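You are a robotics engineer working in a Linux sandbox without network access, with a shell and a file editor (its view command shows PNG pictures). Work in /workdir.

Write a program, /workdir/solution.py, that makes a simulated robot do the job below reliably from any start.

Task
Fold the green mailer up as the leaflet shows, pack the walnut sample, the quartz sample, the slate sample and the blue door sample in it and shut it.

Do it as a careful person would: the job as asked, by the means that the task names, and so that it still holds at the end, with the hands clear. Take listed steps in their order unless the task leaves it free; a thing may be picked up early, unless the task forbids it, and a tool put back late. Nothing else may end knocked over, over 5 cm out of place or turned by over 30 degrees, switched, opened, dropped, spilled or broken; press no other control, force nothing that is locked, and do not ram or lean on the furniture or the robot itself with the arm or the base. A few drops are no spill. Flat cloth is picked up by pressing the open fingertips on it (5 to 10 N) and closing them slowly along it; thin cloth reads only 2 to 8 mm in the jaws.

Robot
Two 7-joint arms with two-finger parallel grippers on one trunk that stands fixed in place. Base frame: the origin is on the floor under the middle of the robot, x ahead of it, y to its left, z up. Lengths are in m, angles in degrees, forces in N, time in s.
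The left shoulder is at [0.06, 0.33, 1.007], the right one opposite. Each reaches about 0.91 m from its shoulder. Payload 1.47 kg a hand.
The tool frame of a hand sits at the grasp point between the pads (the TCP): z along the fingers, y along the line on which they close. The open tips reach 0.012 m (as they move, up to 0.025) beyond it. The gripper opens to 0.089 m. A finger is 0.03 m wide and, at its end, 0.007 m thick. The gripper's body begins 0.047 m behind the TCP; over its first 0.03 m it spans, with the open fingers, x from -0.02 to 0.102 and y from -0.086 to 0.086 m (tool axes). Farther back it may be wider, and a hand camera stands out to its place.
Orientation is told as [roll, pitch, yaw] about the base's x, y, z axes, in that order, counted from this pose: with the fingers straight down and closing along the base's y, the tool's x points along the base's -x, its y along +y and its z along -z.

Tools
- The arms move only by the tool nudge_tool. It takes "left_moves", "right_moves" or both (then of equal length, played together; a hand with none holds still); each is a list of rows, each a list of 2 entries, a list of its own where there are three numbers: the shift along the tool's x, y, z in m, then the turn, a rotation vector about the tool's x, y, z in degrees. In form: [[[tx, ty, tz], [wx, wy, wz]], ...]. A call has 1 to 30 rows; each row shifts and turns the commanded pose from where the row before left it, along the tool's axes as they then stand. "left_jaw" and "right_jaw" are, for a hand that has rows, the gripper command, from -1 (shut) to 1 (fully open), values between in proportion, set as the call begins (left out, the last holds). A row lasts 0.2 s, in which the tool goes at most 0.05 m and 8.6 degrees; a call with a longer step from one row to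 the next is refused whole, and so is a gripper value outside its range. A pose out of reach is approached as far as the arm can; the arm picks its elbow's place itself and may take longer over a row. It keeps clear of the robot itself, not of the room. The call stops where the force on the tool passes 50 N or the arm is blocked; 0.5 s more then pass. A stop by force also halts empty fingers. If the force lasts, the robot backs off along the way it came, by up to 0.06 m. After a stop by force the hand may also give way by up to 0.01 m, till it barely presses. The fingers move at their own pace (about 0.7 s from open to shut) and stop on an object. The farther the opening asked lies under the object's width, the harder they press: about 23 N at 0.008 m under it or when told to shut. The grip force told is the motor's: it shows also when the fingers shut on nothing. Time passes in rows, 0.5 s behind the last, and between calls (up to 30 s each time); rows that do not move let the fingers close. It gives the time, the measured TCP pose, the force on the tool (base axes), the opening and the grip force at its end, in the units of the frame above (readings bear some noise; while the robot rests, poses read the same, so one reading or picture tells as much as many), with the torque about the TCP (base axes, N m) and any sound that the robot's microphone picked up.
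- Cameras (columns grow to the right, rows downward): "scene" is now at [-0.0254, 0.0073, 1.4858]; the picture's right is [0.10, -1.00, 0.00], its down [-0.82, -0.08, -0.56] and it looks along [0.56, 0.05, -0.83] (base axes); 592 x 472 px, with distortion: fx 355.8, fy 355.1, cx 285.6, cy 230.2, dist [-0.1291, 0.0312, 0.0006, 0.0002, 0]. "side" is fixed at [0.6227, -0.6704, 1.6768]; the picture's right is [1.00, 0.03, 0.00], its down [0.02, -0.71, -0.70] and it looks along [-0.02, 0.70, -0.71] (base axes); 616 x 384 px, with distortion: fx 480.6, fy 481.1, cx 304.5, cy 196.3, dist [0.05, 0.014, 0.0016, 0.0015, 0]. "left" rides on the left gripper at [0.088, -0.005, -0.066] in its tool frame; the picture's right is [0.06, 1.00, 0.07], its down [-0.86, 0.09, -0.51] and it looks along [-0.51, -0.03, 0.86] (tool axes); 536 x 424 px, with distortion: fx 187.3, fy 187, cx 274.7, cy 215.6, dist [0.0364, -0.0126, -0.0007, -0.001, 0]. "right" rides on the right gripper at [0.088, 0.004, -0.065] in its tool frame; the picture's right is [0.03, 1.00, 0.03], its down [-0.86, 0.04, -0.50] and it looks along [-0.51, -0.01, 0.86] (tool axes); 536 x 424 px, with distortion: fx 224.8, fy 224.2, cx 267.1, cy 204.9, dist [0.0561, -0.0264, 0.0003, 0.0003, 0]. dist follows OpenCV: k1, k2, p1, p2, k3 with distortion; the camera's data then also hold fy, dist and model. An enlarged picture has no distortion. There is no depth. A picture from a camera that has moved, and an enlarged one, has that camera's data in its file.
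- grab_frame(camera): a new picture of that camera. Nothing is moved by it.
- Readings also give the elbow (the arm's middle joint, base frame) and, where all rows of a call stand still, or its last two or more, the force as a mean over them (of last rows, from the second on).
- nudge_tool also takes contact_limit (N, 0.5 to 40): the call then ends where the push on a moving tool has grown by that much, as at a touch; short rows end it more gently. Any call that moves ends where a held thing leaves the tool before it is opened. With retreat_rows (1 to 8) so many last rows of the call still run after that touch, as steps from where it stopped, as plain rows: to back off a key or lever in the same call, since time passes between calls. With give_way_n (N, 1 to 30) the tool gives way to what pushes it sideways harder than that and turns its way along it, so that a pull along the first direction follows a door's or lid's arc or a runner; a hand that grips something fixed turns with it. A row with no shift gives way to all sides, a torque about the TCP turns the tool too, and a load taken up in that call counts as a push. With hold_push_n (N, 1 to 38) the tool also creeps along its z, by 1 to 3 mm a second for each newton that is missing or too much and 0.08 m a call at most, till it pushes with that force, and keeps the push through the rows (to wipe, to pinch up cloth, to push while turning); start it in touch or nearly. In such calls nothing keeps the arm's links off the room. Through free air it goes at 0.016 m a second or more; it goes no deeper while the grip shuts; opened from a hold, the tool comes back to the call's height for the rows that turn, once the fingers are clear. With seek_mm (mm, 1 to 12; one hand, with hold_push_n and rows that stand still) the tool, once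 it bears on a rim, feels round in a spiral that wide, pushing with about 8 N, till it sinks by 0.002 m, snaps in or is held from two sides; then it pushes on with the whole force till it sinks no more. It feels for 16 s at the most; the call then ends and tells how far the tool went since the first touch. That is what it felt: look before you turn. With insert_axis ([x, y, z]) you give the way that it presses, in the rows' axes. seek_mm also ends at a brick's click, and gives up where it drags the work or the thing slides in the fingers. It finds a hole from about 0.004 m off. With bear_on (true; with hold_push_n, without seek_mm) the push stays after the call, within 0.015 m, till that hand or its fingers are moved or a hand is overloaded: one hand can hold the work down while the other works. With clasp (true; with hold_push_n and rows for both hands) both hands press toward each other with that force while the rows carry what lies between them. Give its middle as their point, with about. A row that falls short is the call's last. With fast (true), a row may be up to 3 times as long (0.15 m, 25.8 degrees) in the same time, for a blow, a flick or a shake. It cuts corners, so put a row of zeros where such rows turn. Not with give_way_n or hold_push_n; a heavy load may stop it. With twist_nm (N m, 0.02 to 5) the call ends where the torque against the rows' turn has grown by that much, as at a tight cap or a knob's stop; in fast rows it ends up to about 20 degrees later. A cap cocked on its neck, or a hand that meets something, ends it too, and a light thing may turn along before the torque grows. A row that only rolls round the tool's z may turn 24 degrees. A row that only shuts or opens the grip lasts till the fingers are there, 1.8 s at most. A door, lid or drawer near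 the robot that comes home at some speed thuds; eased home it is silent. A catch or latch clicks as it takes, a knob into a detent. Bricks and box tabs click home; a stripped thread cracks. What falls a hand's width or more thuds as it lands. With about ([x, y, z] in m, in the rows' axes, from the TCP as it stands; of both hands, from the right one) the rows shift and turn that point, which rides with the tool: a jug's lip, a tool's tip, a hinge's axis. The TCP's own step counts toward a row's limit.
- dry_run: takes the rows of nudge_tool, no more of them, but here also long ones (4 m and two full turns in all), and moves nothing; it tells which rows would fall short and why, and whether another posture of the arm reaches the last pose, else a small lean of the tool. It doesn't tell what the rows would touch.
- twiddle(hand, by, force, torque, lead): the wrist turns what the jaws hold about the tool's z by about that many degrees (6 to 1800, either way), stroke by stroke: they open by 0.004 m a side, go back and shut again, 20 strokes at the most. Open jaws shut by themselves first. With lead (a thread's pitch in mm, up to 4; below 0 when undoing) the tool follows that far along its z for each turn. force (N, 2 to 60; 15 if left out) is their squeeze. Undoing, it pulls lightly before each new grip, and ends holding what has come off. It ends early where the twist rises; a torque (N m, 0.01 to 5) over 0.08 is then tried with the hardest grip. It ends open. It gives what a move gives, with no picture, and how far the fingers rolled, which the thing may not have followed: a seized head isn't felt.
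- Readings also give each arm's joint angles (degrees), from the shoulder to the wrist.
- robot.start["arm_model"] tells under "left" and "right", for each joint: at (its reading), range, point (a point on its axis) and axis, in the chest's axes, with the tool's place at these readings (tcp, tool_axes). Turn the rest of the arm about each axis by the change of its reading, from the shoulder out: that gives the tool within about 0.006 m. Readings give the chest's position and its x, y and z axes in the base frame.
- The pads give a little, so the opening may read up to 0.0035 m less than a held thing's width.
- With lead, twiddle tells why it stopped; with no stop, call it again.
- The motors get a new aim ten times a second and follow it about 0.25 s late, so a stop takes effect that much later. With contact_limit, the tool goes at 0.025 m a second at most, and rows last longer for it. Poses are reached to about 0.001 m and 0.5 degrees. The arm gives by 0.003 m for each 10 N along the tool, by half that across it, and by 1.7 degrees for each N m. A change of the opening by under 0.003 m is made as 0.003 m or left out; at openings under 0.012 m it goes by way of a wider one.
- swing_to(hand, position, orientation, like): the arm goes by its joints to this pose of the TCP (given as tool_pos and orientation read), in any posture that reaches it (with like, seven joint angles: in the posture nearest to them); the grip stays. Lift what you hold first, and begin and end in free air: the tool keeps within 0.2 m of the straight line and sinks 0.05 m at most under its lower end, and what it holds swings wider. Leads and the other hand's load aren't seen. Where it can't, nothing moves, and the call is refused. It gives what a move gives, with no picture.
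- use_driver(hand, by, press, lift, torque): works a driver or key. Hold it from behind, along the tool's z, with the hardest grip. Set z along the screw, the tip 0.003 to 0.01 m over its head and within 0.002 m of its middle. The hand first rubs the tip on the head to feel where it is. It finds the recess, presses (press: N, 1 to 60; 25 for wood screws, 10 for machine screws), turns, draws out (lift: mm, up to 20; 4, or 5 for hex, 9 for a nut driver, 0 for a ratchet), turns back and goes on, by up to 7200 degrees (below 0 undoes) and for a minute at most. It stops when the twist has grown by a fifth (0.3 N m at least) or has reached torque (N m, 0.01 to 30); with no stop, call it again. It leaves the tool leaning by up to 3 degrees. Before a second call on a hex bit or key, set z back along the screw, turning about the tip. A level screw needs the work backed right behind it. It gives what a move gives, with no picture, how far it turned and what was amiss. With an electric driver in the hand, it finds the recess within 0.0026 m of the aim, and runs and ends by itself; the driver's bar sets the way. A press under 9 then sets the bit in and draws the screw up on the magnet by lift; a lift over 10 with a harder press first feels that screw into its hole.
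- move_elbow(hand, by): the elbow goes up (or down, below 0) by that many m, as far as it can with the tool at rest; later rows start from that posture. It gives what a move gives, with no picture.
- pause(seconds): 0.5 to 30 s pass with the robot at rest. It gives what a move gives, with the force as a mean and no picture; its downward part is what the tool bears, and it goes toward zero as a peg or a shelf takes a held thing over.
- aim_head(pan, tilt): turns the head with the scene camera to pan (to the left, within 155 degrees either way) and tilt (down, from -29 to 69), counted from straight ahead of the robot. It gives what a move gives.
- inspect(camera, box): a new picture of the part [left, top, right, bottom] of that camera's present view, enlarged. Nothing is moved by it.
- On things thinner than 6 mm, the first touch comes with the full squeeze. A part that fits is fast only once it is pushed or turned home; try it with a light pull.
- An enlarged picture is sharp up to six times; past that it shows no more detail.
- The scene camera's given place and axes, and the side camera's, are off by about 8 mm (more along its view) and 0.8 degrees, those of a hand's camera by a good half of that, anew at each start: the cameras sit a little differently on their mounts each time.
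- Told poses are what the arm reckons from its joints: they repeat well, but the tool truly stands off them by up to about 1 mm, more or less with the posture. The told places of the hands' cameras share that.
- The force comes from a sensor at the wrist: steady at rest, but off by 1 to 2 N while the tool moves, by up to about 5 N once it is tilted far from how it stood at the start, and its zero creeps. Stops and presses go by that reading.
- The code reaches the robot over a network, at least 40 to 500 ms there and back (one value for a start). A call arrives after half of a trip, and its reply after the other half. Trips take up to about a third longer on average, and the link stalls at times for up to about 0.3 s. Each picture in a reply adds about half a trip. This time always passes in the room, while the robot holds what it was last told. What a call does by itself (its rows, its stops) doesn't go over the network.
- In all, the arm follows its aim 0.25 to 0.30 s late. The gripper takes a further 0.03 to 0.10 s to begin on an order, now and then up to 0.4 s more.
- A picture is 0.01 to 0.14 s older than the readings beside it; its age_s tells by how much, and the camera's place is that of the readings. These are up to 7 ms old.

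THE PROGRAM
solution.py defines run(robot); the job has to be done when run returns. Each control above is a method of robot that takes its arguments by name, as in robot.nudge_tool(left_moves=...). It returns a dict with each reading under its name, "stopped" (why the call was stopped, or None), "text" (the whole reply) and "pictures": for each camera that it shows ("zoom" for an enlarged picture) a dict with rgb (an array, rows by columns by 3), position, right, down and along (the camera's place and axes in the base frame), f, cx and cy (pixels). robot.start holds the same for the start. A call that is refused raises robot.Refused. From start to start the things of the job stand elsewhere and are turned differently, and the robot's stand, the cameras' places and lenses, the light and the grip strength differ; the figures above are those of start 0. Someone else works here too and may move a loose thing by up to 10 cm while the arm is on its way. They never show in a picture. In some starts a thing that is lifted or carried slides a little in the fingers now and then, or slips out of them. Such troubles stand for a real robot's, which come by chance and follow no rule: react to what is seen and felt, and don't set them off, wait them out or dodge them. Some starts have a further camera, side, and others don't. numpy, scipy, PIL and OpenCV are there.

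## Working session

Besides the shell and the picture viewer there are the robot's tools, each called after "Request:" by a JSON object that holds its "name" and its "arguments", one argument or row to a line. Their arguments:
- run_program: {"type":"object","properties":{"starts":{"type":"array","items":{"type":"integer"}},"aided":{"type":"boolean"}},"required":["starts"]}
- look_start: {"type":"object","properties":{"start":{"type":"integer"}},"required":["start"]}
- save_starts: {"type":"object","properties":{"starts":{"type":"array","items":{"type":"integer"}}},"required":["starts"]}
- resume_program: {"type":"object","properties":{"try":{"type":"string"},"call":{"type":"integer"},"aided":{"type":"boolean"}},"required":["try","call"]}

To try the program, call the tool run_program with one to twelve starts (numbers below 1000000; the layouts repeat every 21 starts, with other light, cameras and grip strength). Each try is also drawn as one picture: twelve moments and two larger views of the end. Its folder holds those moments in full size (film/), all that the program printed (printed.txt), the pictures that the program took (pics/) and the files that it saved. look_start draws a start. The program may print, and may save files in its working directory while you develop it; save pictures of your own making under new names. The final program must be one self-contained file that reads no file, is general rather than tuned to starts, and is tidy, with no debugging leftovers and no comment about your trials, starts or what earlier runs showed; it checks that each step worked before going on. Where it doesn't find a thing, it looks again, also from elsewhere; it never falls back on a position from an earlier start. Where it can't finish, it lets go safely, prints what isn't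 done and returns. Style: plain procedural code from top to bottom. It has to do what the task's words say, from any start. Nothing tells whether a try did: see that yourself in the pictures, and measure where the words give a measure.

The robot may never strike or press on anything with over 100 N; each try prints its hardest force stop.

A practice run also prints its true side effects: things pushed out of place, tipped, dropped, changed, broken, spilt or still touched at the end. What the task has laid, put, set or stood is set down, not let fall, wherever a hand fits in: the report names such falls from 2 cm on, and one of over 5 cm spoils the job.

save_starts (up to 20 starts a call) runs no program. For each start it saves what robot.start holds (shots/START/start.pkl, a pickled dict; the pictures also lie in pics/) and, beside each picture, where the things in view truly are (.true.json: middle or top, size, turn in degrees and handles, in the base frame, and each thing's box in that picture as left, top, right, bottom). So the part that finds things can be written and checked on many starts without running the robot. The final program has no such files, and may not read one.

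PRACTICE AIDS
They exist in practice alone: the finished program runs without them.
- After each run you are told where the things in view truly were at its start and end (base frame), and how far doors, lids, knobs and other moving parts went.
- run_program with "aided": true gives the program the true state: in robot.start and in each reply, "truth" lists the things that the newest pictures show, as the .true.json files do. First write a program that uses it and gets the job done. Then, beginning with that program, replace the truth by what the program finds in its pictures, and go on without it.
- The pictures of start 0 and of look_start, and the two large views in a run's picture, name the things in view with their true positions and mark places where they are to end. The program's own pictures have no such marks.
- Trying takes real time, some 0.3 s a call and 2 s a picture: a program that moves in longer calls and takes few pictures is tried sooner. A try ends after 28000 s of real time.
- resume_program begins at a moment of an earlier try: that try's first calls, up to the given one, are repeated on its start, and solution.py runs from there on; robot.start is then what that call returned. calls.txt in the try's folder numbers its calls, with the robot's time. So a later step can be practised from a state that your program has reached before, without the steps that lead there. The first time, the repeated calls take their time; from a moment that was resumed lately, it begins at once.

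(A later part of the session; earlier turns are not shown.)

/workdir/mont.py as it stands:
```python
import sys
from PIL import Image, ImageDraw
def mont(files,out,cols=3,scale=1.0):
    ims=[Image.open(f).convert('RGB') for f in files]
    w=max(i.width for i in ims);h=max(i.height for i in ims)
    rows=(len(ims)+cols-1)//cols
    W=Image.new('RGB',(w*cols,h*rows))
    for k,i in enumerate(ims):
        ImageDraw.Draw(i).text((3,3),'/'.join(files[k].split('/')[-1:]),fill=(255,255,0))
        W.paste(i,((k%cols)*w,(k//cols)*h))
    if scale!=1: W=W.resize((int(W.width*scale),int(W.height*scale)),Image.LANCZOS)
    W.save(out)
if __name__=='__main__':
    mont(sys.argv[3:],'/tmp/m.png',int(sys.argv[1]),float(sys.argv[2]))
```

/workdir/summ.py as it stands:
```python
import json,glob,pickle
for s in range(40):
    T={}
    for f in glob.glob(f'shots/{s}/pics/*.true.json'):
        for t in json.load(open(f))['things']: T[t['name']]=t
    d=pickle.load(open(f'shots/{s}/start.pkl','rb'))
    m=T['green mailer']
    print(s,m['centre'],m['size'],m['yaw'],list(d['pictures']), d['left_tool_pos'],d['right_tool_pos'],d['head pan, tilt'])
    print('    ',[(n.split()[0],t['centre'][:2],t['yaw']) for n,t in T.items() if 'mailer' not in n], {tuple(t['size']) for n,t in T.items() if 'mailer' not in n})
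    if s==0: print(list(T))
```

```bash
cd /workdir && cat dev/cam.py dev/geo.py dev/rect.py && cat dev/e5.py && cat shots/0/pics/000_scene.true.json | head -120 && python3 summ.py
```

```text
import numpy as np, cv2, json, pickle
from PIL import Image
def load(png):
    d=json.load(open(png[:-4]+'.json')); d={k:(np.array(v) if isinstance(v,list) else v) for k,v in d.items()}
    d['rgb']=np.array(Image.open(png).convert('RGB')); return d
def project(pic,P):
    d=np.asarray(P,float)-pic['position']; z=d@pic['along']; x=d@pic['right']/z; y=d@pic['down']/z
    if 'dist' in pic:
        k1,k2,p1,p2,k3=pic['dist']; r=x*x+y*y; g=1+k1*r+k2*r*r+k3*r**3
        x,y=x*g+2*p1*x*y+p2*(r+2*x*x),y*g+p1*(r+2*y*y)+2*p2*x*y
    return np.stack([pic['cx']+pic['f']*x,pic['cy']+pic.get('fy',pic['f'])*y],-1)
def back(pic,px,z):
    K=np.array([[pic['f'],0,pic['cx']],[0,pic.get('fy',pic['f']),pic['cy']],[0,0,1]])
    n=cv2.undistortPoints(np.array(px,float).reshape(-1,1,2),K,np.array(pic.get('dist',np.zeros(5)),float))[:,0]
    d=n[:,:1]*pic['right']+n[:,1:]*pic['down']+pic['along']
    return pic['position']+d*((z-pic['position'][2])/d[:,2:])
import json,glob,numpy as np
np.set_printoptions(precision=2,suppress=True)
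D=[]
for s in range(40):
    T={}
    for f in glob.glob(f'../shots/{s}/pics/*.true.json'):
        for t in json.load(open(f))['things']:
            if 'mailer' in t['name']:
                n=t['name'].replace('green mailer','').strip()
                for k in ('centre','pivot','top'):
                    if k in t: T[n+':'+k]=np.array(t[k])
                if 'handles' in t: T[n+':h']=np.array(t['handles'][0])
                if n=='': yaw=np.radians(t['yaw'])
    D.append([T,T[':centre'].copy(),yaw])
R=lambda a:np.array([[np.cos(a),-np.sin(a),0],[np.sin(a),np.cos(a),0],[0,0,1]])
for it in range(10):
    M={}
    for T,c,y in D:
        for k,p in T.items(): M.setdefault(k,[]).append(R(y).T@(p-c))
    N={k:len(v) for k,v in M.items()}; SD={k:np.std(v,0) for k,v in M.items()}; M={k:np.mean(v,0) for k,v in M.items()}
    a=np.arctan2(*(M['lid:centre']-M['front wall:centre'])[:2]); M={k:R(a)@(v-M[':centre']) for k,v in M.items()}
    for d in D:
        A=np.array([M[k] for k in d[0]]);B=np.array(list(d[0].values()));a=A-A.mean(0);b=B-B.mean(0)
        d[2]=np.arctan2((a[:,0]*b[:,1]-a[:,1]*b[:,0]).sum(),(a[:,:2]*b[:,:2]).sum()); d[1]=B.mean(0)-R(d[2])@A.mean(0)
for k in sorted(M): print(k,M[k]*1000,N[k],SD[k].max()*1000//0.1/10)
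from cam import *
a=np.radians(-84.2); R=np.array([[np.cos(a),-np.sin(a),0],[np.sin(a),np.cos(a),0],[0,0,1]])
out=[]
for f,(u0,u1,v0,v1) in (('005',(-240,20,-120,120)),('007',(-160,20,40,280))):
    p=load(f'../runs/017_start0/pics/{f}_zoom.png')
    k=4
    U,V=np.meshgrid(np.arange(u0*k,u1*k)/k,np.arange(v1*k,v0*k,-1)/k)
    q=project(p,np.stack([U,V,U*0+3],-1)/1000@R.T+[0.51,0.157,0.744]).astype(np.float32)
    im=cv2.remap(p['rgb'],q[...,0],q[...,1],cv2.INTER_CUBIC)
    for u in range(u0,u1,10):
        for v in range(v0,v1,10):
            cv2.circle(im,((u-u0)*k,(v1-v)*k),2 if u%50==0 and v%50==0 else 1,(255,255,0) if u%50==0 and v%50==0 else (0,0,120),-1)
            if u%50==0 and v%50==0: cv2.putText(im,f'{u},{v}',((u-u0)*k+3,(v1-v)*k-3),0,0.35,(255,255,0),1)
    out.append(im)
Image.fromarray(np.hstack(out)).save('/tmp/m.png')
def run(robot):
    init(robot); cams(0)
    setframe([0.51,0.157,0.7438],-84.2)
    zoom('scene',(0,0.07,0),0.27)
    O=ori([0,0,-1],[0,1,0])
    swing('left',P(0,0,0.15,O),[0,0,0,110,0,60,0])
    O2=rot([1,0,0],30)@O
    for u,v in ((-0.1,0.0),(-0.07,0.16)):
        R=S.Rm@O2
        move(left=(W(u,v,0.26)-R@[0.088,0,-0.066],R),jaws={'left':1})
        robot.inspect(camera='left',box=[160,120,390,302])
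    move(left=[P(0,0,0.1,O),P(0,0,0.0,O)])
    def mark(t):
        T=truth(); d=np.array(T['back wall']['axis']) if 0 else 0
        rep(t+' M%s ori%s'%(S.r['left_moment'],S.r['left_orientation']),'left')
    move(left=S.cmd['left'],wait=6,hold_push_n=6); mark('press'); S.cmd['left']=meas(S.r,'left')
    p,R=S.cmd['left']; move(left=(p+[0.03,-0.06,0],R),step=0.008,hold_push_n=6); mark('drag'); S.cmd['left']=meas(S.r,'left')
    p,R=S.cmd['left']; move(left=(p,rot([0,0,1],20)@R),turn=4,hold_push_n=6); mark('rot +20'); S.cmd['left']=meas(S.r,'left')
    p,R=S.cmd['left']; move(left=(p,rot([0,0,1],-30)@R),turn=6,hold_push_n=12); mark('rot -30'); S.cmd['left']=meas(S.r,'left')
    p,R=S.cmd['left']; move(left=(p+[0,0,0.02],R)); mark('up')
    move(left=[P(-0.3,-0.04,0.02,O),P(-0.3,-0.04,-0.005,O)])
    move(left=S.cmd['left'],wait=6,hold_push_n=10); mark('press table'); S.cmd['left']=meas(S.r,'left')
    p,R=S.cmd['left']; move(left=(p+[0.0,-0.02,0],R),step=0.003,hold_push_n=10); mark('drag table')
{"time_s": 0.0, "things": [{"name": "green mailer", "centre": [0.51, 0.157, 0.746], "size": [0.196, 0.103, 0.003], "yaw": -84.0, "tilt": 0, "foot_top_z": [0.744, 0.747], "box": [206, 200, 285, 233]}, {"name": "walnut sample", "centre": [0.625, 0.413, 0.752], "size": [0.06, 0.04, 0.016], "yaw": -129.0, "tilt": 0, "foot_top_z": [0.744, 0.76], "box": [150, 164, 176, 186]}, {"name": "green mailer inside", "top": [0.514, 0.157, 0.747], "size": [0.152, 0.076], "yaw": -84.0}, {"name": "quartz sample", "centre": [0.732, -0.159, 0.752], "size": [0.06, 0.04, 0.016], "yaw": -62.0, "tilt": 0, "foot_top_z": [0.744, 0.76], "box": [354, 152, 379, 171]}, {"name": "slate sample", "centre": [0.794, -0.055, 0.752], "size": [0.06, 0.04, 0.016], "yaw": 124.0, "tilt": 0, "foot_top_z": [0.744, 0.76], "box":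 [319, 135, 343, 153]}, {"name": "blue door sample", "centre": [0.599, 0.499, 0.752], "size": [0.06, 0.04, 0.016], "yaw": 50.0, "tilt": 0, "foot_top_z": [0.744, 0.76], "box": [119, 169, 143, 191]}, {"name": "green mailer left inner wall", "centre": [0.491, 0.347, 0.746], "handles": [[0.489, 0.368, 0.746]], "moves": "turns", "axis": [1.0, 0.1, 0.0], "pivot": [0.494, 0.319, 0.746], "now": 0.0, "shut_open": [90.0, 0.0], "box": [159, 201, 187, 232]}, {"name": "green mailer left wall top", "centre": [0.494, 0.316, 0.746], "moves": "turns", "axis": [1.0, 0.1, 0.0], "pivot": [0.495, 0.312, 0.746], "now": -0.0, "shut_open": [90.0, 0.0], "box": [181, 201, 188, 232]}, {"name": "green mailer left outer wall", "centre": [0.497, 0.284, 0.746], "moves": "turns", "axis": [1.0, 0.1, 0.0], "pivot": [0.5, 0.255, 0.746], "now": -0.0, "shut_open": [90.0, 0.0], "box": [183, 199, 211, 233]}, {"name": "green mailer left back ear", "centre": [0.577, 0.281, 0.746], "handles": [[0.572, 0.298, 0.746]], "moves": "turns", "axis": [1.0, 0.1, 0.0], "pivot": [0.581, 0.259, 0.746], "now": 0.0, "shut_open": [90.0, 0.0], "box": [195, 184, 214, 200]}, {"name": "green mailer left front ear", "centre": [0.42, 0.266, 0.746], "handles": [[0.422, 0.283, 0.746]], "moves": "turns", "axis": [1.0, 0.1, 0.0], "pivot": [0.42, 0.243, 0.746], "now": -0.0, "shut_open": [90.0, 0.0], "box": [186, 233, 207, 252]}, {"name": "green mailer left lid wing", "centre": [0.658, 0.28, 0.746], "handles": [[0.667, 0.301, 0.746]], "moves": "turns", "axis": [1.0, 0.1, 0.0], "pivot": [0.658, 0.259, 0.746], "now": 0.0, "shut_open": [90.0, 0.0], "box": [202, 159, 220, 183]}, {"name": "green mailer back wall", "centre": [0.59, 0.165, 0.746], "moves": "turns", "axis": [0.1, -1.0, 0.0], "pivot": [0.561, 0.162, 0.746], "now": -0.0, "shut_open":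 [90.0, 0.0], "box": [212, 183, 284, 200]}, {"name": "green mailer front wall", "centre": [0.43, 0.149, 0.746], "moves": "turns", "axis": [-0.1, 1.0, 0.0], "pivot": [0.459, 0.152, 0.746], "now": -0.0, "shut_open": [90.0, 0.0], "box": [204, 231, 284, 252]}, {"name": "green mailer lid", "centre": [0.669, 0.173, 0.746], "moves": "turns", "axis": [0.1, -1.0, 0.0], "pivot": [0.619, 0.168, 0.746], "now": -0.0, "shut_open": [90.0, 0.0], "box": [216, 157, 281, 184]}]}0 [0.51, 0.157, 0.746] [0.196, 0.103, 0.003] -84.0 ['scene', 'right', 'left', 'side'] [0.4894, 0.4477, 1.0399] [0.4148, -0.5163, 1.0152] [5.5, 55.9]
     [('walnut', [0.625, 0.413], -129.0), ('quartz', [0.732, -0.159], -62.0), ('slate', [0.794, -0.055], 124.0), ('blue', [0.599, 0.499], 50.0)] {(0.06, 0.04, 0.016)}
['green mailer', 'walnut sample', 'green mailer inside', 'quartz sample', 'slate sample', 'blue door sample', 'green mailer left inner wall', 'green mailer left wall top', 'green mailer left outer wall', 'green mailer left back ear', 'green mailer left front ear', 'green mailer left lid wing', 'green mailer back wall', 'green mailer front wall', 'green mailer lid']
1 [0.645, 0.284, 0.745] [0.196, 0.103, 0.003] 23.0 ['scene', 'right', 'left', 'side'] [0.4562, 0.45, 0.9789] [0.4623, -0.0117, 1.0606] [20.3, 45.9]
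     [('walnut', [0.662, -0.016], -150.0), ('quartz', [0.433, 0.505], 84.0), ('slate', [0.681, 0.618], 174.0), ('blue', [0.773, -0.107], 28.0)] {(0.06, 0.04, 0.016)}
2 [0.56, -0.015, 0.733] [0.196, 0.103, 0.003] -8.0 ['scene', 'right', 'left', 'side'] [0.4028, 0.2282, 1.0541] [0.4419, -0.14, 1.0483] [6.9, 42.8]
     [('walnut', [0.838, -0.192], 51.0), ('quartz', [0.596, 0.378], 135.0), ('slate', [0.56, -0.297], 52.0), ('blue', [0.524, 0.454], 29.0)] {(0.06, 0.04, 0.016)}
3 [0.6, -0.101, 0.746] [0.196, 0.103, 0.003] -63.0 ['scene', 'right', 'left', 'side'] [0.4432, 0.1329, 1.046] [0.551, -0.3621, 1.0177] [-16.0, 48.5]
     [('walnut', [0.882, 0.095], 22.0), ('quartz', [0.753, 0.177], -92.0), ('slate', [0.443, -0.364], -12.0), ('blue', [0.452, -0.493], 38.0)] {(0.06, 0.04, 0.016)}
4 [0.574, -0.293, 0.738] [0.196, 0.103, 0.003] -85.0 ['scene', 'right', 'left', 'side'] [0.4599, -0.0486, 0.9728] [0.4228, -0.4816, 1.0389] [-16.0, 50.3]
     [('walnut', [0.714, -0.015], -108.0), ('quartz', [0.609, -0.618], 40.0), ('slate', [0.538, 0.105], 134.0), ('blue', [0.439, -0.491], -40.0)] {(0.06, 0.04, 0.016)}
5 [0.598, 0.201, 0.747] [0.196, 0.103, 0.003] -143.0 ['scene', 'right', 'left', 'side'] [0.4465, 0.2932, 0.9802] [0.4564, -0.0766, 1.0338] [11.1, 52.0]
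     [('walnut', [0.385, 0.305], 106.0), ('quartz', [0.757, -0.251], 136.0), ('slate', [0.612, 0.496], 42.0), ('blue', [0.562, -0.102], 151.0)] {(0.06, 0.04, 0.016)}
6 [0.619, 0.135, 0.744] [0.196, 0.103, 0.003] 63.0 ['scene', 'right', 'left', 'side'] [0.4873, 0.386, 1.0135] [0.4959, -0.0639, 1.0377] [19.0, 54.1]
     [('walnut', [0.56, -0.145], -46.0), ('quartz', [0.676, 0.413], -103.0), ('slate', [0.717, -0.145], 170.0), ('blue', [0.531, 0.485], 95.0)] {(0.06, 0.04, 0.016)}
7 [0.547, -0.014, 0.747] [0.196, 0.103, 0.003] -110.0 ['scene', 'right', 'left', 'side'] [0.4365, 0.1534, 1.0352] [0.4232, -0.1874, 1.0684] [-3.8, 39.2]
     [('walnut', [0.731, 0.196], -104.0), ('quartz', [0.574, -0.445], 146.0), ('slate', [0.601, 0.264], 131.0), ('blue', [0.703, -0.287], 167.0)] {(0.06, 0.04, 0.016)}
8 [0.58, -0.156, 0.732] [0.196, 0.103, 0.003] 89.0 ['scene', 'right', 'left', 'side'] [0.4514, 0.0996, 0.9949] [0.4228, -0.3258, 1.0262] [-13.4, 49.6]
     [('walnut', [0.553, -0.402], 164.0), ('quartz', [0.779, 0.012], 54.0), ('slate', [0.623, 0.154], -24.0), ('blue', [0.428, -0.337], 89.0)] {(0.06, 0.04, 0.016)}
9 [0.632, 0.17, 0.734] [0.196, 0.103, 0.003] 158.0 ['scene', 'right', 'left', 'side'] [0.5064, 0.3775, 0.9747] [0.3904, -0.0269, 1.0498] [17.8, 51.0]
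     [('walnut', [0.523, 0.528], 81.0), ('quartz', [0.747, 0.432], 106.0), ('slate', [0.639, -0.106], -96.0), ('blue', [0.511, -0.184], 121.0)] {(0.06, 0.04, 0.016)}
10 [0.571, -0.088, 0.734] [0.196, 0.103, 0.003] -73.0 ['scene', 'right', 'left', 'side'] [0.4913, 0.092, 0.9964] [0.5466, -0.3261, 0.9921] [0.8, 49.6]
     [('walnut', [0.437, -0.343], -51.0), ('quartz', [0.613, 0.23], 135.0), ('slate', [0.603, -0.383], 25.0), ('blue', [0.432, 0.218], -130.0)] {(0.06, 0.04, 0.016)}
11 [0.514, 0.102, 0.749] [0.196, 0.103, 0.003] -87.0 ['scene', 'right', 'left', 'side'] [0.4511, 0.285, 0.9803] [0.379, -0.0989, 1.0706] [3.7, 51.0]
     [('walnut', [0.736, -0.105], -29.0), ('quartz', [0.418, 0.344], -162.0), ('slate', [0.575, 0.34], 99.0), ('blue', [0.489, -0.212], 164.0)] {(0.06, 0.04, 0.016)}
12 [0.603, 0.04, 0.737] [0.196, 0.103, 0.003] -129.0 ['scene', 'right', 'left', 'side'] [0.4588, 0.2733, 1.0264] [0.5174, -0.2427, 1.0067] [0.3, 46.6]
     [('walnut', [0.579, 0.403], 38.0), ('quartz', [0.786, 0.252], -148.0), ('slate', [0.651, -0.249], -125.0), ('blue', [0.594, -0.349], -121.0)] {(0.06, 0.04, 0.016)}
13 [0.575, 0.228, 0.736] [0.196, 0.103, 0.003] 98.0 ['scene', 'right', 'left', 'side'] [0.4633, 0.3994, 1.0707] [0.4611, -0.0408, 0.9743] [17.7, 46.9]
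     [('walnut', [0.755, -0.049], 48.0), ('quartz', [0.577, 0.503], 12.0), ('slate', [0.45, 0.521], -23.0), ('blue', [0.827, 0.033], 110.0)] {(0.06, 0.04, 0.016)}
14 [0.557, 0.035, 0.744] [0.196, 0.103, 0.003] 103.0 ['scene', 'right', 'left', 'side'] [0.4157, 0.2048, 1.0848] [0.4471, -0.1184, 1.0433] [8.7, 49.5]
     [('walnut', [0.501, 0.373], -151.0), ('quartz', [0.739, -0.103], -17.0), ('slate', [0.601, -0.218], 23.0), ('blue', [0.611, 0.482], 59.0)] {(0.06, 0.04, 0.016)}
15 [0.539, 0.171, 0.735] [0.196, 0.103, 0.003] -92.0 ['scene', 'right', 'left', 'side'] [0.3988, 0.2987, 1.0769] [0.5618, -0.029, 0.9949] [17.1, 50.9]
     [('walnut', [0.72, -0.092], -120.0), ('quartz', [0.576, 0.484], -173.0), ('slate', [0.369, 0.389], -170.0), ('blue', [0.811, -0.029], -64.0)] {(0.06, 0.04, 0.016)}
16 [0.553, -0.045, 0.736] [0.196, 0.103, 0.003] -48.0 ['scene', 'right', 'left', 'side'] [0.5034, 0.1079, 0.9898] [0.4375, -0.2776, 0.9974] [-3.6, 52.3]
     [('walnut', [0.505, -0.335], 152.0), ('quartz', [0.369, -0.394], -100.0), ('slate', [0.537, 0.306], 90.0), ('blue', [0.789, 0.205], 70.0)] {(0.06, 0.04, 0.016)}
17 [0.604, 0.049, 0.736] [0.196, 0.103, 0.003] 84.0 ['scene', 'right', 'left', 'side'] [0.4418, 0.243, 1.0478] [0.4718, -0.1846, 0.9902] [9.0, 45.4]
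     [('walnut', [0.578, 0.403], -56.0), ('quartz', [0.544, -0.271], -67.0), ('slate', [0.493, 0.362], 98.0), ('blue', [0.745, -0.175], 25.0)] {(0.06, 0.04, 0.016)}
18 [0.494, 0.154, 0.746] [0.196, 0.103, 0.003] 154.0 ['scene', 'right', 'left', 'side'] [0.4348, 0.3113, 1.012] [0.4491, -0.113, 1.0556] [4.2, 51.4]
     [('walnut', [0.803, -0.185], -122.0), ('quartz', [0.549, -0.275], -91.0), ('slate', [0.398, 0.38], -65.0), ('blue', [0.59, 0.38], 71.0)] {(0.06, 0.04, 0.016)}
19 [0.544, 0.133, 0.734] [0.196, 0.103, 0.003] -41.0 ['scene', 'right', 'left', 'side'] [0.5026, 0.4363, 0.9738] [0.4503, -0.1078, 1.0023] [15.1, 52.8]
     [('walnut', [0.639, -0.129], -127.0), ('quartz', [0.507, 0.412], -92.0), ('slate', [0.733, -0.107], 105.0), ('blue', [0.387, 0.386], 135.0)] {(0.06, 0.04, 0.016)}
20 [0.689, -0.317, 0.742] [0.196, 0.103, 0.003] 61.0 ['scene', 'right', 'left', 'side'] [0.4628, -0.0092, 1.0472] [0.3883, -0.5021, 1.0629] [-18.8, 49.9]
     [('walnut', [0.409, -0.373], -82.0), ('quartz', [0.651, -0.002], -163.0), ('slate', [0.552, -0.581], 47.0), ('blue', [0.512, 0.059], -53.0)] {(0.06, 0.04, 0.016)}
21 [0.51, 0.157, 0.737] [0.196, 0.103, 0.003] -84.0 ['scene', 'right', 'left', 'side'] [0.4537, 0.4219, 0.978] [0.4147, -0.5164, 1.0183] [3.0, 55.0]
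     [('walnut', [0.625, 0.413], -129.0), ('quartz', [0.732, -0.159], -62.0), ('slate', [0.794, -0.055], 124.0), ('blue', [0.599, 0.499], 50.0)] {(0.06, 0.04, 0.016)}
22 [0.645, 0.284, 0.746] [0.196, 0.103, 0.003] 23.0 ['scene', 'right', 'left', 'side'] [0.464, 0.4384, 1.0087] [0.463, 0.0123, 1.037] [14.1, 50.1]
     [('walnut', [0.662, -0.016], -150.0), ('quartz', [0.433, 0.505], 84.0), ('slate', [0.682, 0.618], 174.0), ('blue', [0.773, -0.107], 28.0)] {(0.06, 0.04, 0.016)}
23 [0.56, -0.015, 0.746] [0.196, 0.103, 0.003] -8.0 ['scene', 'right', 'left', 'side'] [0.4154, 0.2047, 1.0153] [0.4381, -0.1483, 0.998] [6.5, 49.3]
     [('walnut', [0.838, -0.192], 51.0), ('quartz', [0.595, 0.378], 135.0), ('slate', [0.56, -0.297], 52.0), ('blue', [0.524, 0.455], 29.0)] {(0.06, 0.04, 0.016)}
24 [0.6, -0.101, 0.749] [0.196, 0.103, 0.003] -63.0 ['scene', 'right', 'left', 'side'] [0.4015, 0.5384, 1.0562] [0.4098, -0.3313, 1.037] [-17.1, 48.5]
     [('walnut', [0.882, 0.095], 22.0), ('quartz', [0.753, 0.177], -92.0), ('slate', [0.443, -0.364], -12.0), ('blue', [0.452, -0.493], 38.0)] {(0.06, 0.04, 0.016)}
25 [0.574, -0.293, 0.743] [0.196, 0.103, 0.003] -85.0 ['scene', 'right', 'left', 'side'] [0.4602, -0.0522, 0.9995] [0.4276, -0.4773, 1.0092] [-20.4, 50.0]
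     [('walnut', [0.714, -0.015], -108.0), ('quartz', [0.609, -0.618], 40.0), ('slate', [0.538, 0.105], 134.0), ('blue', [0.439, -0.491], -40.0)] {(0.06, 0.04, 0.016)}
26 [0.598, 0.201, 0.751] [0.196, 0.103, 0.003] -143.0 ['scene', 'right', 'left', 'side'] [0.3921, 0.2456, 1.0614] [0.3896, -0.0385, 1.0606] [6.2, 50.4]
     [('walnut', [0.385, 0.305], 106.0), ('quartz', [0.757, -0.251], 136.0), ('slate', [0.612, 0.496], 42.0), ('blue', [0.562, -0.102], 151.0)] {(0.06, 0.04, 0.016)}
27 [0.619, 0.135, 0.744] [0.196, 0.103, 0.003] 63.0 ['scene', 'right', 'left', 'side'] [0.4658, 0.3712, 1.0191] [0.3808, -0.0913, 1.0771] [19.1, 42.6]
     [('walnut', [0.56, -0.145], -46.0), ('quartz', [0.676, 0.413], -103.0), ('slate', [0.717, -0.145], 170.0), ('blue', [0.531, 0.485], 95.0)] {(0.06, 0.04, 0.016)}
28 [0.547, -0.014, 0.739] [0.196, 0.103, 0.003] -110.0 ['scene', 'right', 'left', 'side'] [0.5273, 0.2255, 0.9843] [0.4619, -0.2213, 1.015] [-4.7, 50.0]
     [('walnut', [0.731, 0.196], -104.0), ('quartz', [0.574, -0.445], 146.0), ('slate', [0.601, 0.264], 131.0), ('blue', [0.703, -0.287], 167.0)] {(0.06, 0.04, 0.016)}
29 [0.58, -0.156, 0.742] [0.196, 0.103, 0.003] 89.0 ['scene', 'right', 'left', 'side'] [0.4111, 0.5226, 1.0697] [0.3794, -0.2646, 1.0728] [-10.0, 49.8]
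     [('walnut', [0.553, -0.402], 164.0), ('quartz', [0.779, 0.012], 54.0), ('slate', [0.623, 0.154], -24.0), ('blue', [0.428, -0.337], 89.0)] {(0.06, 0.04, 0.016)}
30 [0.632, 0.17, 0.738] [0.196, 0.103, 0.003] 158.0 ['scene', 'right', 'left', 'side'] [0.4178, 0.3051, 1.0555] [0.3833, -0.0819, 1.063] [12.3, 49.5]
     [('walnut', [0.523, 0.528], 81.0), ('quartz', [0.747, 0.432], 106.0), ('slate', [0.639, -0.106], -96.0), ('blue', [0.511, -0.184], 121.0)] {(0.06, 0.04, 0.016)}
31 [0.571, -0.088, 0.736] [0.196, 0.103, 0.003] -73.0 ['scene', 'right', 'left', 'side'] [0.4391, 0.1464, 1.0344] [0.5467, -0.3453, 1.0296] [-7.2, 53.9]
     [('walnut', [0.437, -0.343], -51.0), ('quartz', [0.613, 0.23], 135.0), ('slate', [0.603, -0.383], 25.0), ('blue', [0.432, 0.218], -130.0)] {(0.06, 0.04, 0.016)}
32 [0.514, 0.102, 0.732] [0.196, 0.103, 0.003] -87.0 ['scene', 'right', 'left', 'side'] [0.3769, 0.2687, 1.0719] [0.442, -0.1362, 1.0251] [7.4, 52.5]
     [('walnut', [0.736, -0.105], -29.0), ('quartz', [0.418, 0.344], -162.0), ('slate', [0.575, 0.34], 99.0), ('blue', [0.489, -0.212], 164.0)] {(0.06, 0.04, 0.016)}
33 [0.603, 0.04, 0.734] [0.196, 0.103, 0.003] -129.0 ['scene', 'right', 'left', 'side'] [0.4277, 0.2498, 1.0527] [0.6138, -0.2408, 0.9727] [-2.2, 50.9]
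     [('walnut', [0.579, 0.403], 38.0), ('quartz', [0.786, 0.252], -148.0), ('slate', [0.651, -0.249], -125.0), ('blue', [0.594, -0.349], -121.0)] {(0.06, 0.04, 0.016)}
34 [0.575, 0.228, 0.751] [0.196, 0.103, 0.003] 98.0 ['scene', 'right', 'left', 'side'] [0.4548, 0.4498, 1.0514] [0.462, -0.0161, 1.0561] [19.4, 46.7]
     [('walnut', [0.755, -0.049], 48.0), ('quartz', [0.578, 0.502], 12.0), ('slate', [0.45, 0.521], -23.0), ('blue', [0.827, 0.033], 110.0)] {(0.06, 0.04, 0.016)}
35 [0.557, 0.035, 0.739] [0.196, 0.103, 0.003] 103.0 ['scene', 'right', 'left', 'side'] [0.4448, 0.2427, 1.0294] [0.4359, -0.1553, 1.0004] [9.5, 49.4]
     [('walnut', [0.501, 0.373], -151.0), ('quartz', [0.739, -0.103], -17.0), ('slate', [0.601, -0.218], 23.0), ('blue', [0.611, 0.482], 59.0)] {(0.06, 0.04, 0.016)}
36 [0.539, 0.171, 0.736] [0.196, 0.103, 0.003] -92.0 ['scene', 'right', 'left', 'side'] [0.374, 0.2727, 1.0771] [0.4625, -0.0108, 1.0678] [14.5, 50.9]
     [('walnut', [0.72, -0.092], -120.0), ('quartz', [0.576, 0.484], -173.0), ('slate', [0.369, 0.389], -170.0), ('blue', [0.811, -0.029], -64.0)] {(0.06, 0.04, 0.016)}
37 [0.553, -0.045, 0.739] [0.196, 0.103, 0.003] -48.0 ['scene', 'right', 'left', 'side'] [0.4326, 0.1645, 1.023] [0.423, -0.2804, 1.0469] [-4.9, 51.1]
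     [('walnut', [0.505, -0.335], 152.0), ('quartz', [0.369, -0.394], -100.0), ('slate', [0.537, 0.306], 90.0), ('blue', [0.789, 0.205], 70.0)] {(0.06, 0.04, 0.016)}
38 [0.604, 0.049, 0.743] [0.196, 0.103, 0.003] 84.0 ['scene', 'right', 'left', 'side'] [0.4127, 0.2089, 1.0649] [0.4404, -0.1417, 0.9837] [17.1, 53.8]
     [('walnut', [0.578, 0.403], -56.0), ('quartz', [0.544, -0.271], -67.0), ('slate', [0.493, 0.361], 98.0), ('blue', [0.745, -0.175], 25.0)] {(0.06, 0.04, 0.016)}
39 [0.494, 0.154, 0.743] [0.196, 0.103, 0.003] 154.0 ['scene', 'right', 'left', 'side'] [0.4417, 0.2665, 1.0029] [0.4506, -0.1053, 1.0257] [8.7, 51.1]
     [('walnut', [0.803, -0.185], -122.0), ('quartz', [0.549, -0.275], -91.0), ('slate', [0.398, 0.38], -65.0), ('blue', [0.59, 0.38], 71.0)] {(0.06, 0.04, 0.016)}
```

View /workdir/start0/pics/000_scene.png

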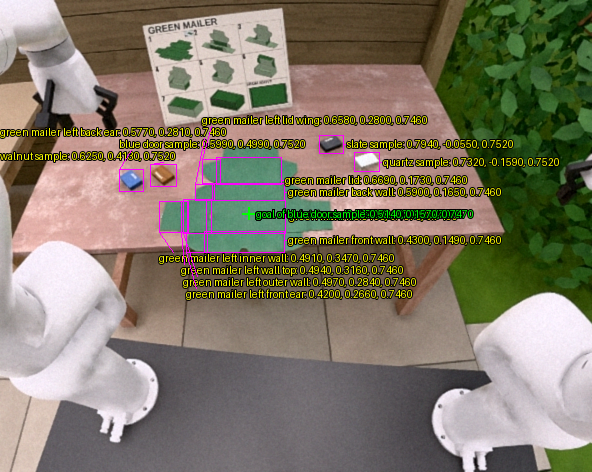

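```bash
cd /workdir && ls runs/*/pics | head -120; cat dev/e3.py; cat dev/e4.py; cat runs/014_start0/calls.txt | head -60
```

```text
runs/003_start0/pics:
000_left.json
000_left.png
000_right.json
000_right.png
000_scene.json
000_scene.png
000_side.json
000_side.png
001_zoom.json
001_zoom.png
002_zoom.json
002_zoom.png
003_zoom.json
003_zoom.png
004_zoom.json
004_zoom.png
005_zoom.json
005_zoom.png
006_zoom.json
006_zoom.png
007_zoom.json
007_zoom.png
008_zoom.json
008_zoom.png
009_zoom.json
009_zoom.png
010_zoom.json
010_zoom.png
011_zoom.json
011_zoom.png
012_zoom.json
012_zoom.png
013_zoom.json
013_zoom.png
014_zoom.json
014_zoom.png
015_zoom.json
015_zoom.png

runs/004_start0/pics:
000_left.json
000_left.png
000_right.json
000_right.png
000_scene.json
000_scene.png
000_side.json
000_side.png
019_zoom.json
019_zoom.png
020_zoom.json
020_zoom.png
027_scene.json
027_scene.png
028_zoom.json
028_zoom.png
029_zoom.json
029_zoom.png

runs/005_start0/pics:
000_left.json
000_left.png
000_right.json
000_right.png
000_scene.json
000_scene.png
000_side.json
000_side.png
022_zoom.json
022_zoom.png
023_zoom.json
023_zoom.png
030_scene.json
030_scene.png
031_zoom.json
031_zoom.png
032_zoom.json
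032_zoom.png

runs/006_start0/pics:
032_zoom.json
032_zoom.png
033_zoom.json
033_zoom.png
039_zoom.json
039_zoom.png
040_zoom.json
040_zoom.png

runs/007_start0/pics:
000_left.json
000_left.png
000_right.json
000_right.png
000_scene.json
000_scene.png
000_side.json
000_side.png

runs/008_start0/pics:
000_left.json
000_left.png
000_right.json
000_right.png
000_scene.json
000_scene.png
000_side.json
000_side.png
020_zoom.json
020_zoom.png
040_zoom.json
040_zoom.png
055_zoom.json
055_zoom.png

runs/009_start0/pics:
024_zoom.json
024_zoom.png

def run(robot):
    init(robot); cams(0)
    setframe([0.5135,0.153,0.7438],-84.2)
    OR=ori([0,0.6,-1],[1,0,0]); 
    move(right=[P(0.05,-0.135,0.03,OR),P(0.05,-0.135,0.012,OR),P(0.05,-0.105,0.012,OR),P(0.05,-0.085,0.025,OR),P(0.05,-0.07,0.033,OR)],step=0.01,wait=2); rep('a','right')
    def face(a,r=0.042):
        t=np.radians(a); O=OR if a<100 else ori([0,0.1,-1],[1,0,0])
        return P(0.05,-0.0515-r*np.cos(t)-0.006-0.0015*np.sin(t),0.0015+r*np.sin(t)-0.0015*np.cos(t),O)
    for a,t in ((135,0),(135,0),(135,0),(135,30),(135,0)):
        move(right=[face(b) for b in list(range(75,a,15))+[a]],wait=3,step=0.01); rep('fold %d'%a,'right')
        if t: pause(t); rep('held','right')
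        move(right=[face(b) for b in range(a,74,-15)]+[P(0.05,-0.085,0.025,OR)],wait=2,step=0.015); rep('  rel','right')
    O=ori([0,0.3,-1],[1,0,0])
    T=ori([0,0,-1],[1,0,0])
    def Q(u,n,r): 
        t=np.radians(73); return P(u,-0.0515-r*np.cos(t)+n*np.sin(t),0.0015+r*np.sin(t)+n*np.cos(t),O)
    move(right=[Q(0.05,-0.03,0.03),Q(0.135,-0.03,0.03)],step=0.01)
    move(right=[Q(0.135,-0.012,0.03),Q(0.132,0.0,0.03),Q(0.125,0.015,0.03),Q(0.112,0.025,0.03)],step=0.004,wait=2); rep('ear','right')
    move(right=Q(0.15,0.025,0.03),step=0.01,wait=2); rep(' rel','right')
    move(right=Q(0.17,-0.018,0.015),step=0.01,jaws={'right':1},wait=3)
    move(right=Q(0.095,-0.018,0.015),step=0.005,wait=2); rep('ear','right')
    move(right=Q(0.085,-0.008,0.022),step=0.002,jaws={'right':0.1},wait=2); rep('ear','right'); zoom('side',(0.06,-0.03,0.03),0.12)
    for j,u in ((-0.3,0.08),(-0.5,0.075),(-0.65,0.075),(-0.75,0.075),(-0.85,0.075)):
        move(right=Q(u,0.002,0.026),step=0.002,jaws={'right':j},wait=4); rep('ear w %g %g'%(S.r['right_width'],S.r['right_grasp_force']),'right')
    zoom('side',(0.06,-0.03,0.03),0.12)
    move(right=[Q(0.075,0.002,0.026),Q(0.075,0,0.075)],step=0.005,jaws={'right':0},wait=4); rep(' rel','right')
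    zoom('side',(0.06,-0.03,0.03),0.12)
    move(right=[Q(0.045,0.0,0.075),Q(0.045,0.0,0.04)],step=0.01,jaws={'right':-0.5},wait=2)
    for v in (-0.08,-0.09,-0.10):
        z=0.0015+np.sqrt(0.048**2-(v+0.011+0.0515)**2)
        move(right=[P(0.045,v,z,O)],step=0.004,wait=2); rep('back','right')
        move(right=[Q(0.045,0.0,0.04)],step=0.004,wait=2); rep(' rel','right')
def run(robot):
    init(robot); cams(0)
    setframe([0.455,-0.2,0.7438],-83.5)
    for name,O in (('back',ori([0,0,-1],[1,0,0])),('side',ori([0,0,-1],[0,1,0]))):
        if name=='back': swing('right',P(0,-0.05,0.15,O),[10,0,0,110,0,60,90])
        move(right=[P(0,-0.05,0.05,O),P(0,-0.05,-0.004,O)],jaws={'right':-1})
        v=-0.04
        for d in (0.004,0.002,0.003,0.006,0.01,0.015,0.02,0.03,0.04,0.05,0.06):
            if name=='side' and d>0.05: break
            move(right=P(0,v-0.012,-d,O))
            move(right=P(0,v+0.07,-d,O),step=0.003,contact_limit=2.5); 
            p,R=meas(S.r,'right'); q=S.Rm.T@(p+R[:,2]*TIP-S.c); v=q[1]; print(name,q*1000,file=LOG,flush=True)
            move(right=P(0,v-0.012,-d,O))
    for ax in ([0,1,0],[1,0,0]):
        for t in (0,10,20,35,50):
            O=rot(ax,t)@ori([0,0,-1],[0,1,0])
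            move(right=[P(0,-0.05,0.04,O),P(0,0.08,0.04,O),P(0,0.08,0.022,O)] if t==0 else [P(0,0.08,0.022,S.Rm.T@S.cmd['right'][1]),P(0,0.08,0.022,O)])
            move(right=P(0,0.08,-0.01,O),step=0.003,contact_limit=2.5); rep(f'tilt {ax} {t}','right')
1 3.2 s swing_to
2 6.2 s swing_to
3 8.6 s nudge_tool
4 10.0 s nudge_tool
5 12.6 s nudge_tool
6 15.2 s nudge_tool
7 16.1 s nudge_tool
8 17.9 s nudge_tool
9 19.3 s nudge_tool
10 20.7 s nudge_tool
11 22.0 s nudge_tool
12 23.4 s nudge_tool
13 25.6 s nudge_tool
14 27.8 s nudge_tool
15 30.0 s nudge_tool
16 32.2 s nudge_tool
17 35.2 s nudge_tool
18 36.5 s nudge_tool
19 37.9 s nudge_tool
20 39.3 s nudge_tool
21 40.6 s nudge_tool
22 42.2 s nudge_tool
23 43.8 s nudge_tool
24 45.5 s nudge_tool
25 47.3 s nudge_tool
26 47.5 s inspect
27 49.4 s nudge_tool
28 52.2 s nudge_tool
29 54.4 s nudge_tool
30 60.1 s pause
31 80.8 s pause
32 83.4 s nudge_tool
33 104.1 s pause
34 106.1 s nudge_tool
35 111.8 s pause
36 114.8 s nudge_tool
37 117.4 s nudge_tool
38 123.2 s pause
39 126.5 s nudge_tool
40 126.7 s inspect
41 129.8 s nudge_tool
42 135.5 s pause
43 139.3 s nudge_tool
44 142.7 s nudge_tool
45 148.5 s pause
46 179.2 s pause
47 179.4 s inspect
```

```bash
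cd /workdir && python3 mont.py 3 0.8 runs/003_start0/pics/00[2-9]_zoom.png runs/003_start0/pics/010_zoom.png; cat runs/015_start0/log.txt; cat dev/e2.py
```

```text
a r [ 50.2 -72.2  31.1] e [ 0.2 -2.1 -1.8] F [ 0.4 -4.7 -1.8] F=73.3 |[0.514, 0.153, 0.746] -84 0
fold 75 r [ 50.7 -72.   39.5] e [ 0.6 -2.1 -2.1] F [-0.2 -3.1 -3.3] B=0.6 F=75.2 |[0.514, 0.153, 0.746] -84 1
  rel r [  51.  -105.2   12.1] e [ 1.  -0.2  0.1] F [ 0.4 -0.3 -0.3] F=39 |[0.514, 0.153, 0.746] -84 0
fold 90 r [ 50.8 -59.4  44.1] e [ 0.8 -0.4  0.6] F [-0.1 -3.9 -1.5] F=89.9 |[0.514, 0.153, 0.746] -84 0
  rel r [  50.9 -104.6   12.5] e [0.9 0.4 0.5] F [ 0.4 -0.  -0.1] F=45.6 |[0.514, 0.153, 0.746] -84 0
fold 105 r [ 50.  -48.1  43.6] e [-0.   0.   1.2] F [ 0.5 -3.1  0.2] F=108 |[0.514, 0.153, 0.746] -84 0
  rel r [  50.6 -104.6   13.3] e [0.5 0.3 1.3] F [-0.  -0.4 -0.3] F=55.9 |[0.514, 0.153, 0.746] -84 0
fold 120 r [ 50. -39.  40.] e [-0.  -1.3  1.4] F [-0.3 -3.4  0.1] F=118.3 |[0.514, 0.153, 0.746] -84 0
  rel r [  51.3 -105.3   13.3] e [ 1.2 -0.3  1.3] F [-0.2  0.  -0.3] F=62.9 |[0.514, 0.153, 0.746] -84 0
fold 135 r [ 50.4 -29.3  34.1] e [ 0.2 -0.5  1.9] F [ 0.5 -2.6  1.5] F=130.3 |[0.514, 0.153, 0.746] -84 0
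  rel r [  50.8 -105.3   13.8] e [ 0.7 -0.3  1.8] F [-0.3 -0.3 -0.3] F=70.9 |[0.514, 0.153, 0.746] -84 0
fold 150 r [ 50.8 -23.2  28.6] e [ 0.8 -1.4  4.8] F [ 2.8 -6.   6.1] F=140.2 Lfe=-10.8 Rfe=-10.8 |[0.514, 0.153, 0.746] -84 0
  rel r [  51.2 -105.4   13.7] e [ 1.2 -0.5  1.7] F [-0.  -0.3 -0.1] F=77.3 Rfe=-0.7 |[0.514, 0.153, 0.746] -84 0
fold 165 r [ 49.9 -18.8  23.5] e [-0.2 -1.6  9.7] F [ 5.5 -8.8 14.3] F=148.5 Lfe=-32 Rfe=-32 |[0.514, 0.153, 0.746] -84 0
  rel r [  51.3 -104.8   14. ] e [1.2 0.1 2. ] F [ 0.2 -0.1 -0.1] F=83.1 Rfe=-16.2 |[0.514, 0.153, 0.746] -84 0
fold 178 r [ 50.4 -17.8  21.3] e [ 0.4 -2.2 16.9] F [ 10.6 -17.2  27.6] F=151.4 Lfe=-45.7 Rfe=-45.7 |[0.514, 0.153, 0.746] -84 0
  rel r [  50.7 -105.    13.8] e [ 0.7 -0.   1.8] F [-0.1 -0.1 -0.1] F=86.8 Rfe=-20.4 |[0.514, 0.153, 0.746] -84 0
  35s l [42.9 10.7 10.7] e [ 0.9 -0.4 -0.2] F [-2.4  2.1 15.3] F=86.8 Rfe=-20.4 |[0.514, 0.152, 0.746] -84 0
def run(robot):
    init(robot)
    c=np.array([0.51,0.156,0.744])
    Rm=rot([0,0,1],-84.2)
    p,R=S.cmd['right']; move(right=(p-[0,0,0.005],R),wait=2); rep('base','right')
    for i in range(4):
        p,R=S.cmd['left']; move(left=(p+Rm@[0.0007,0,0],R),wait=2); rep('push','left')
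        if abs(S.r['left_ft_force'][1])>3: break
    p0,R=S.cmd['left']
    L=0.12
    for a in (2,4,6,9,12,16,20,25,30):
        t=np.radians(a)
        move(left=(p0+Rm@[L*(1-np.cos(t)),0,L*np.sin(t)],R),wait=2,step=0.002); rep('lift %d'%a,'left')
        if a in (6,20): robot.inspect(camera='scene',box=[130,150,230,240]); robot.inspect(camera='left',box=[200,220,350,370])
```

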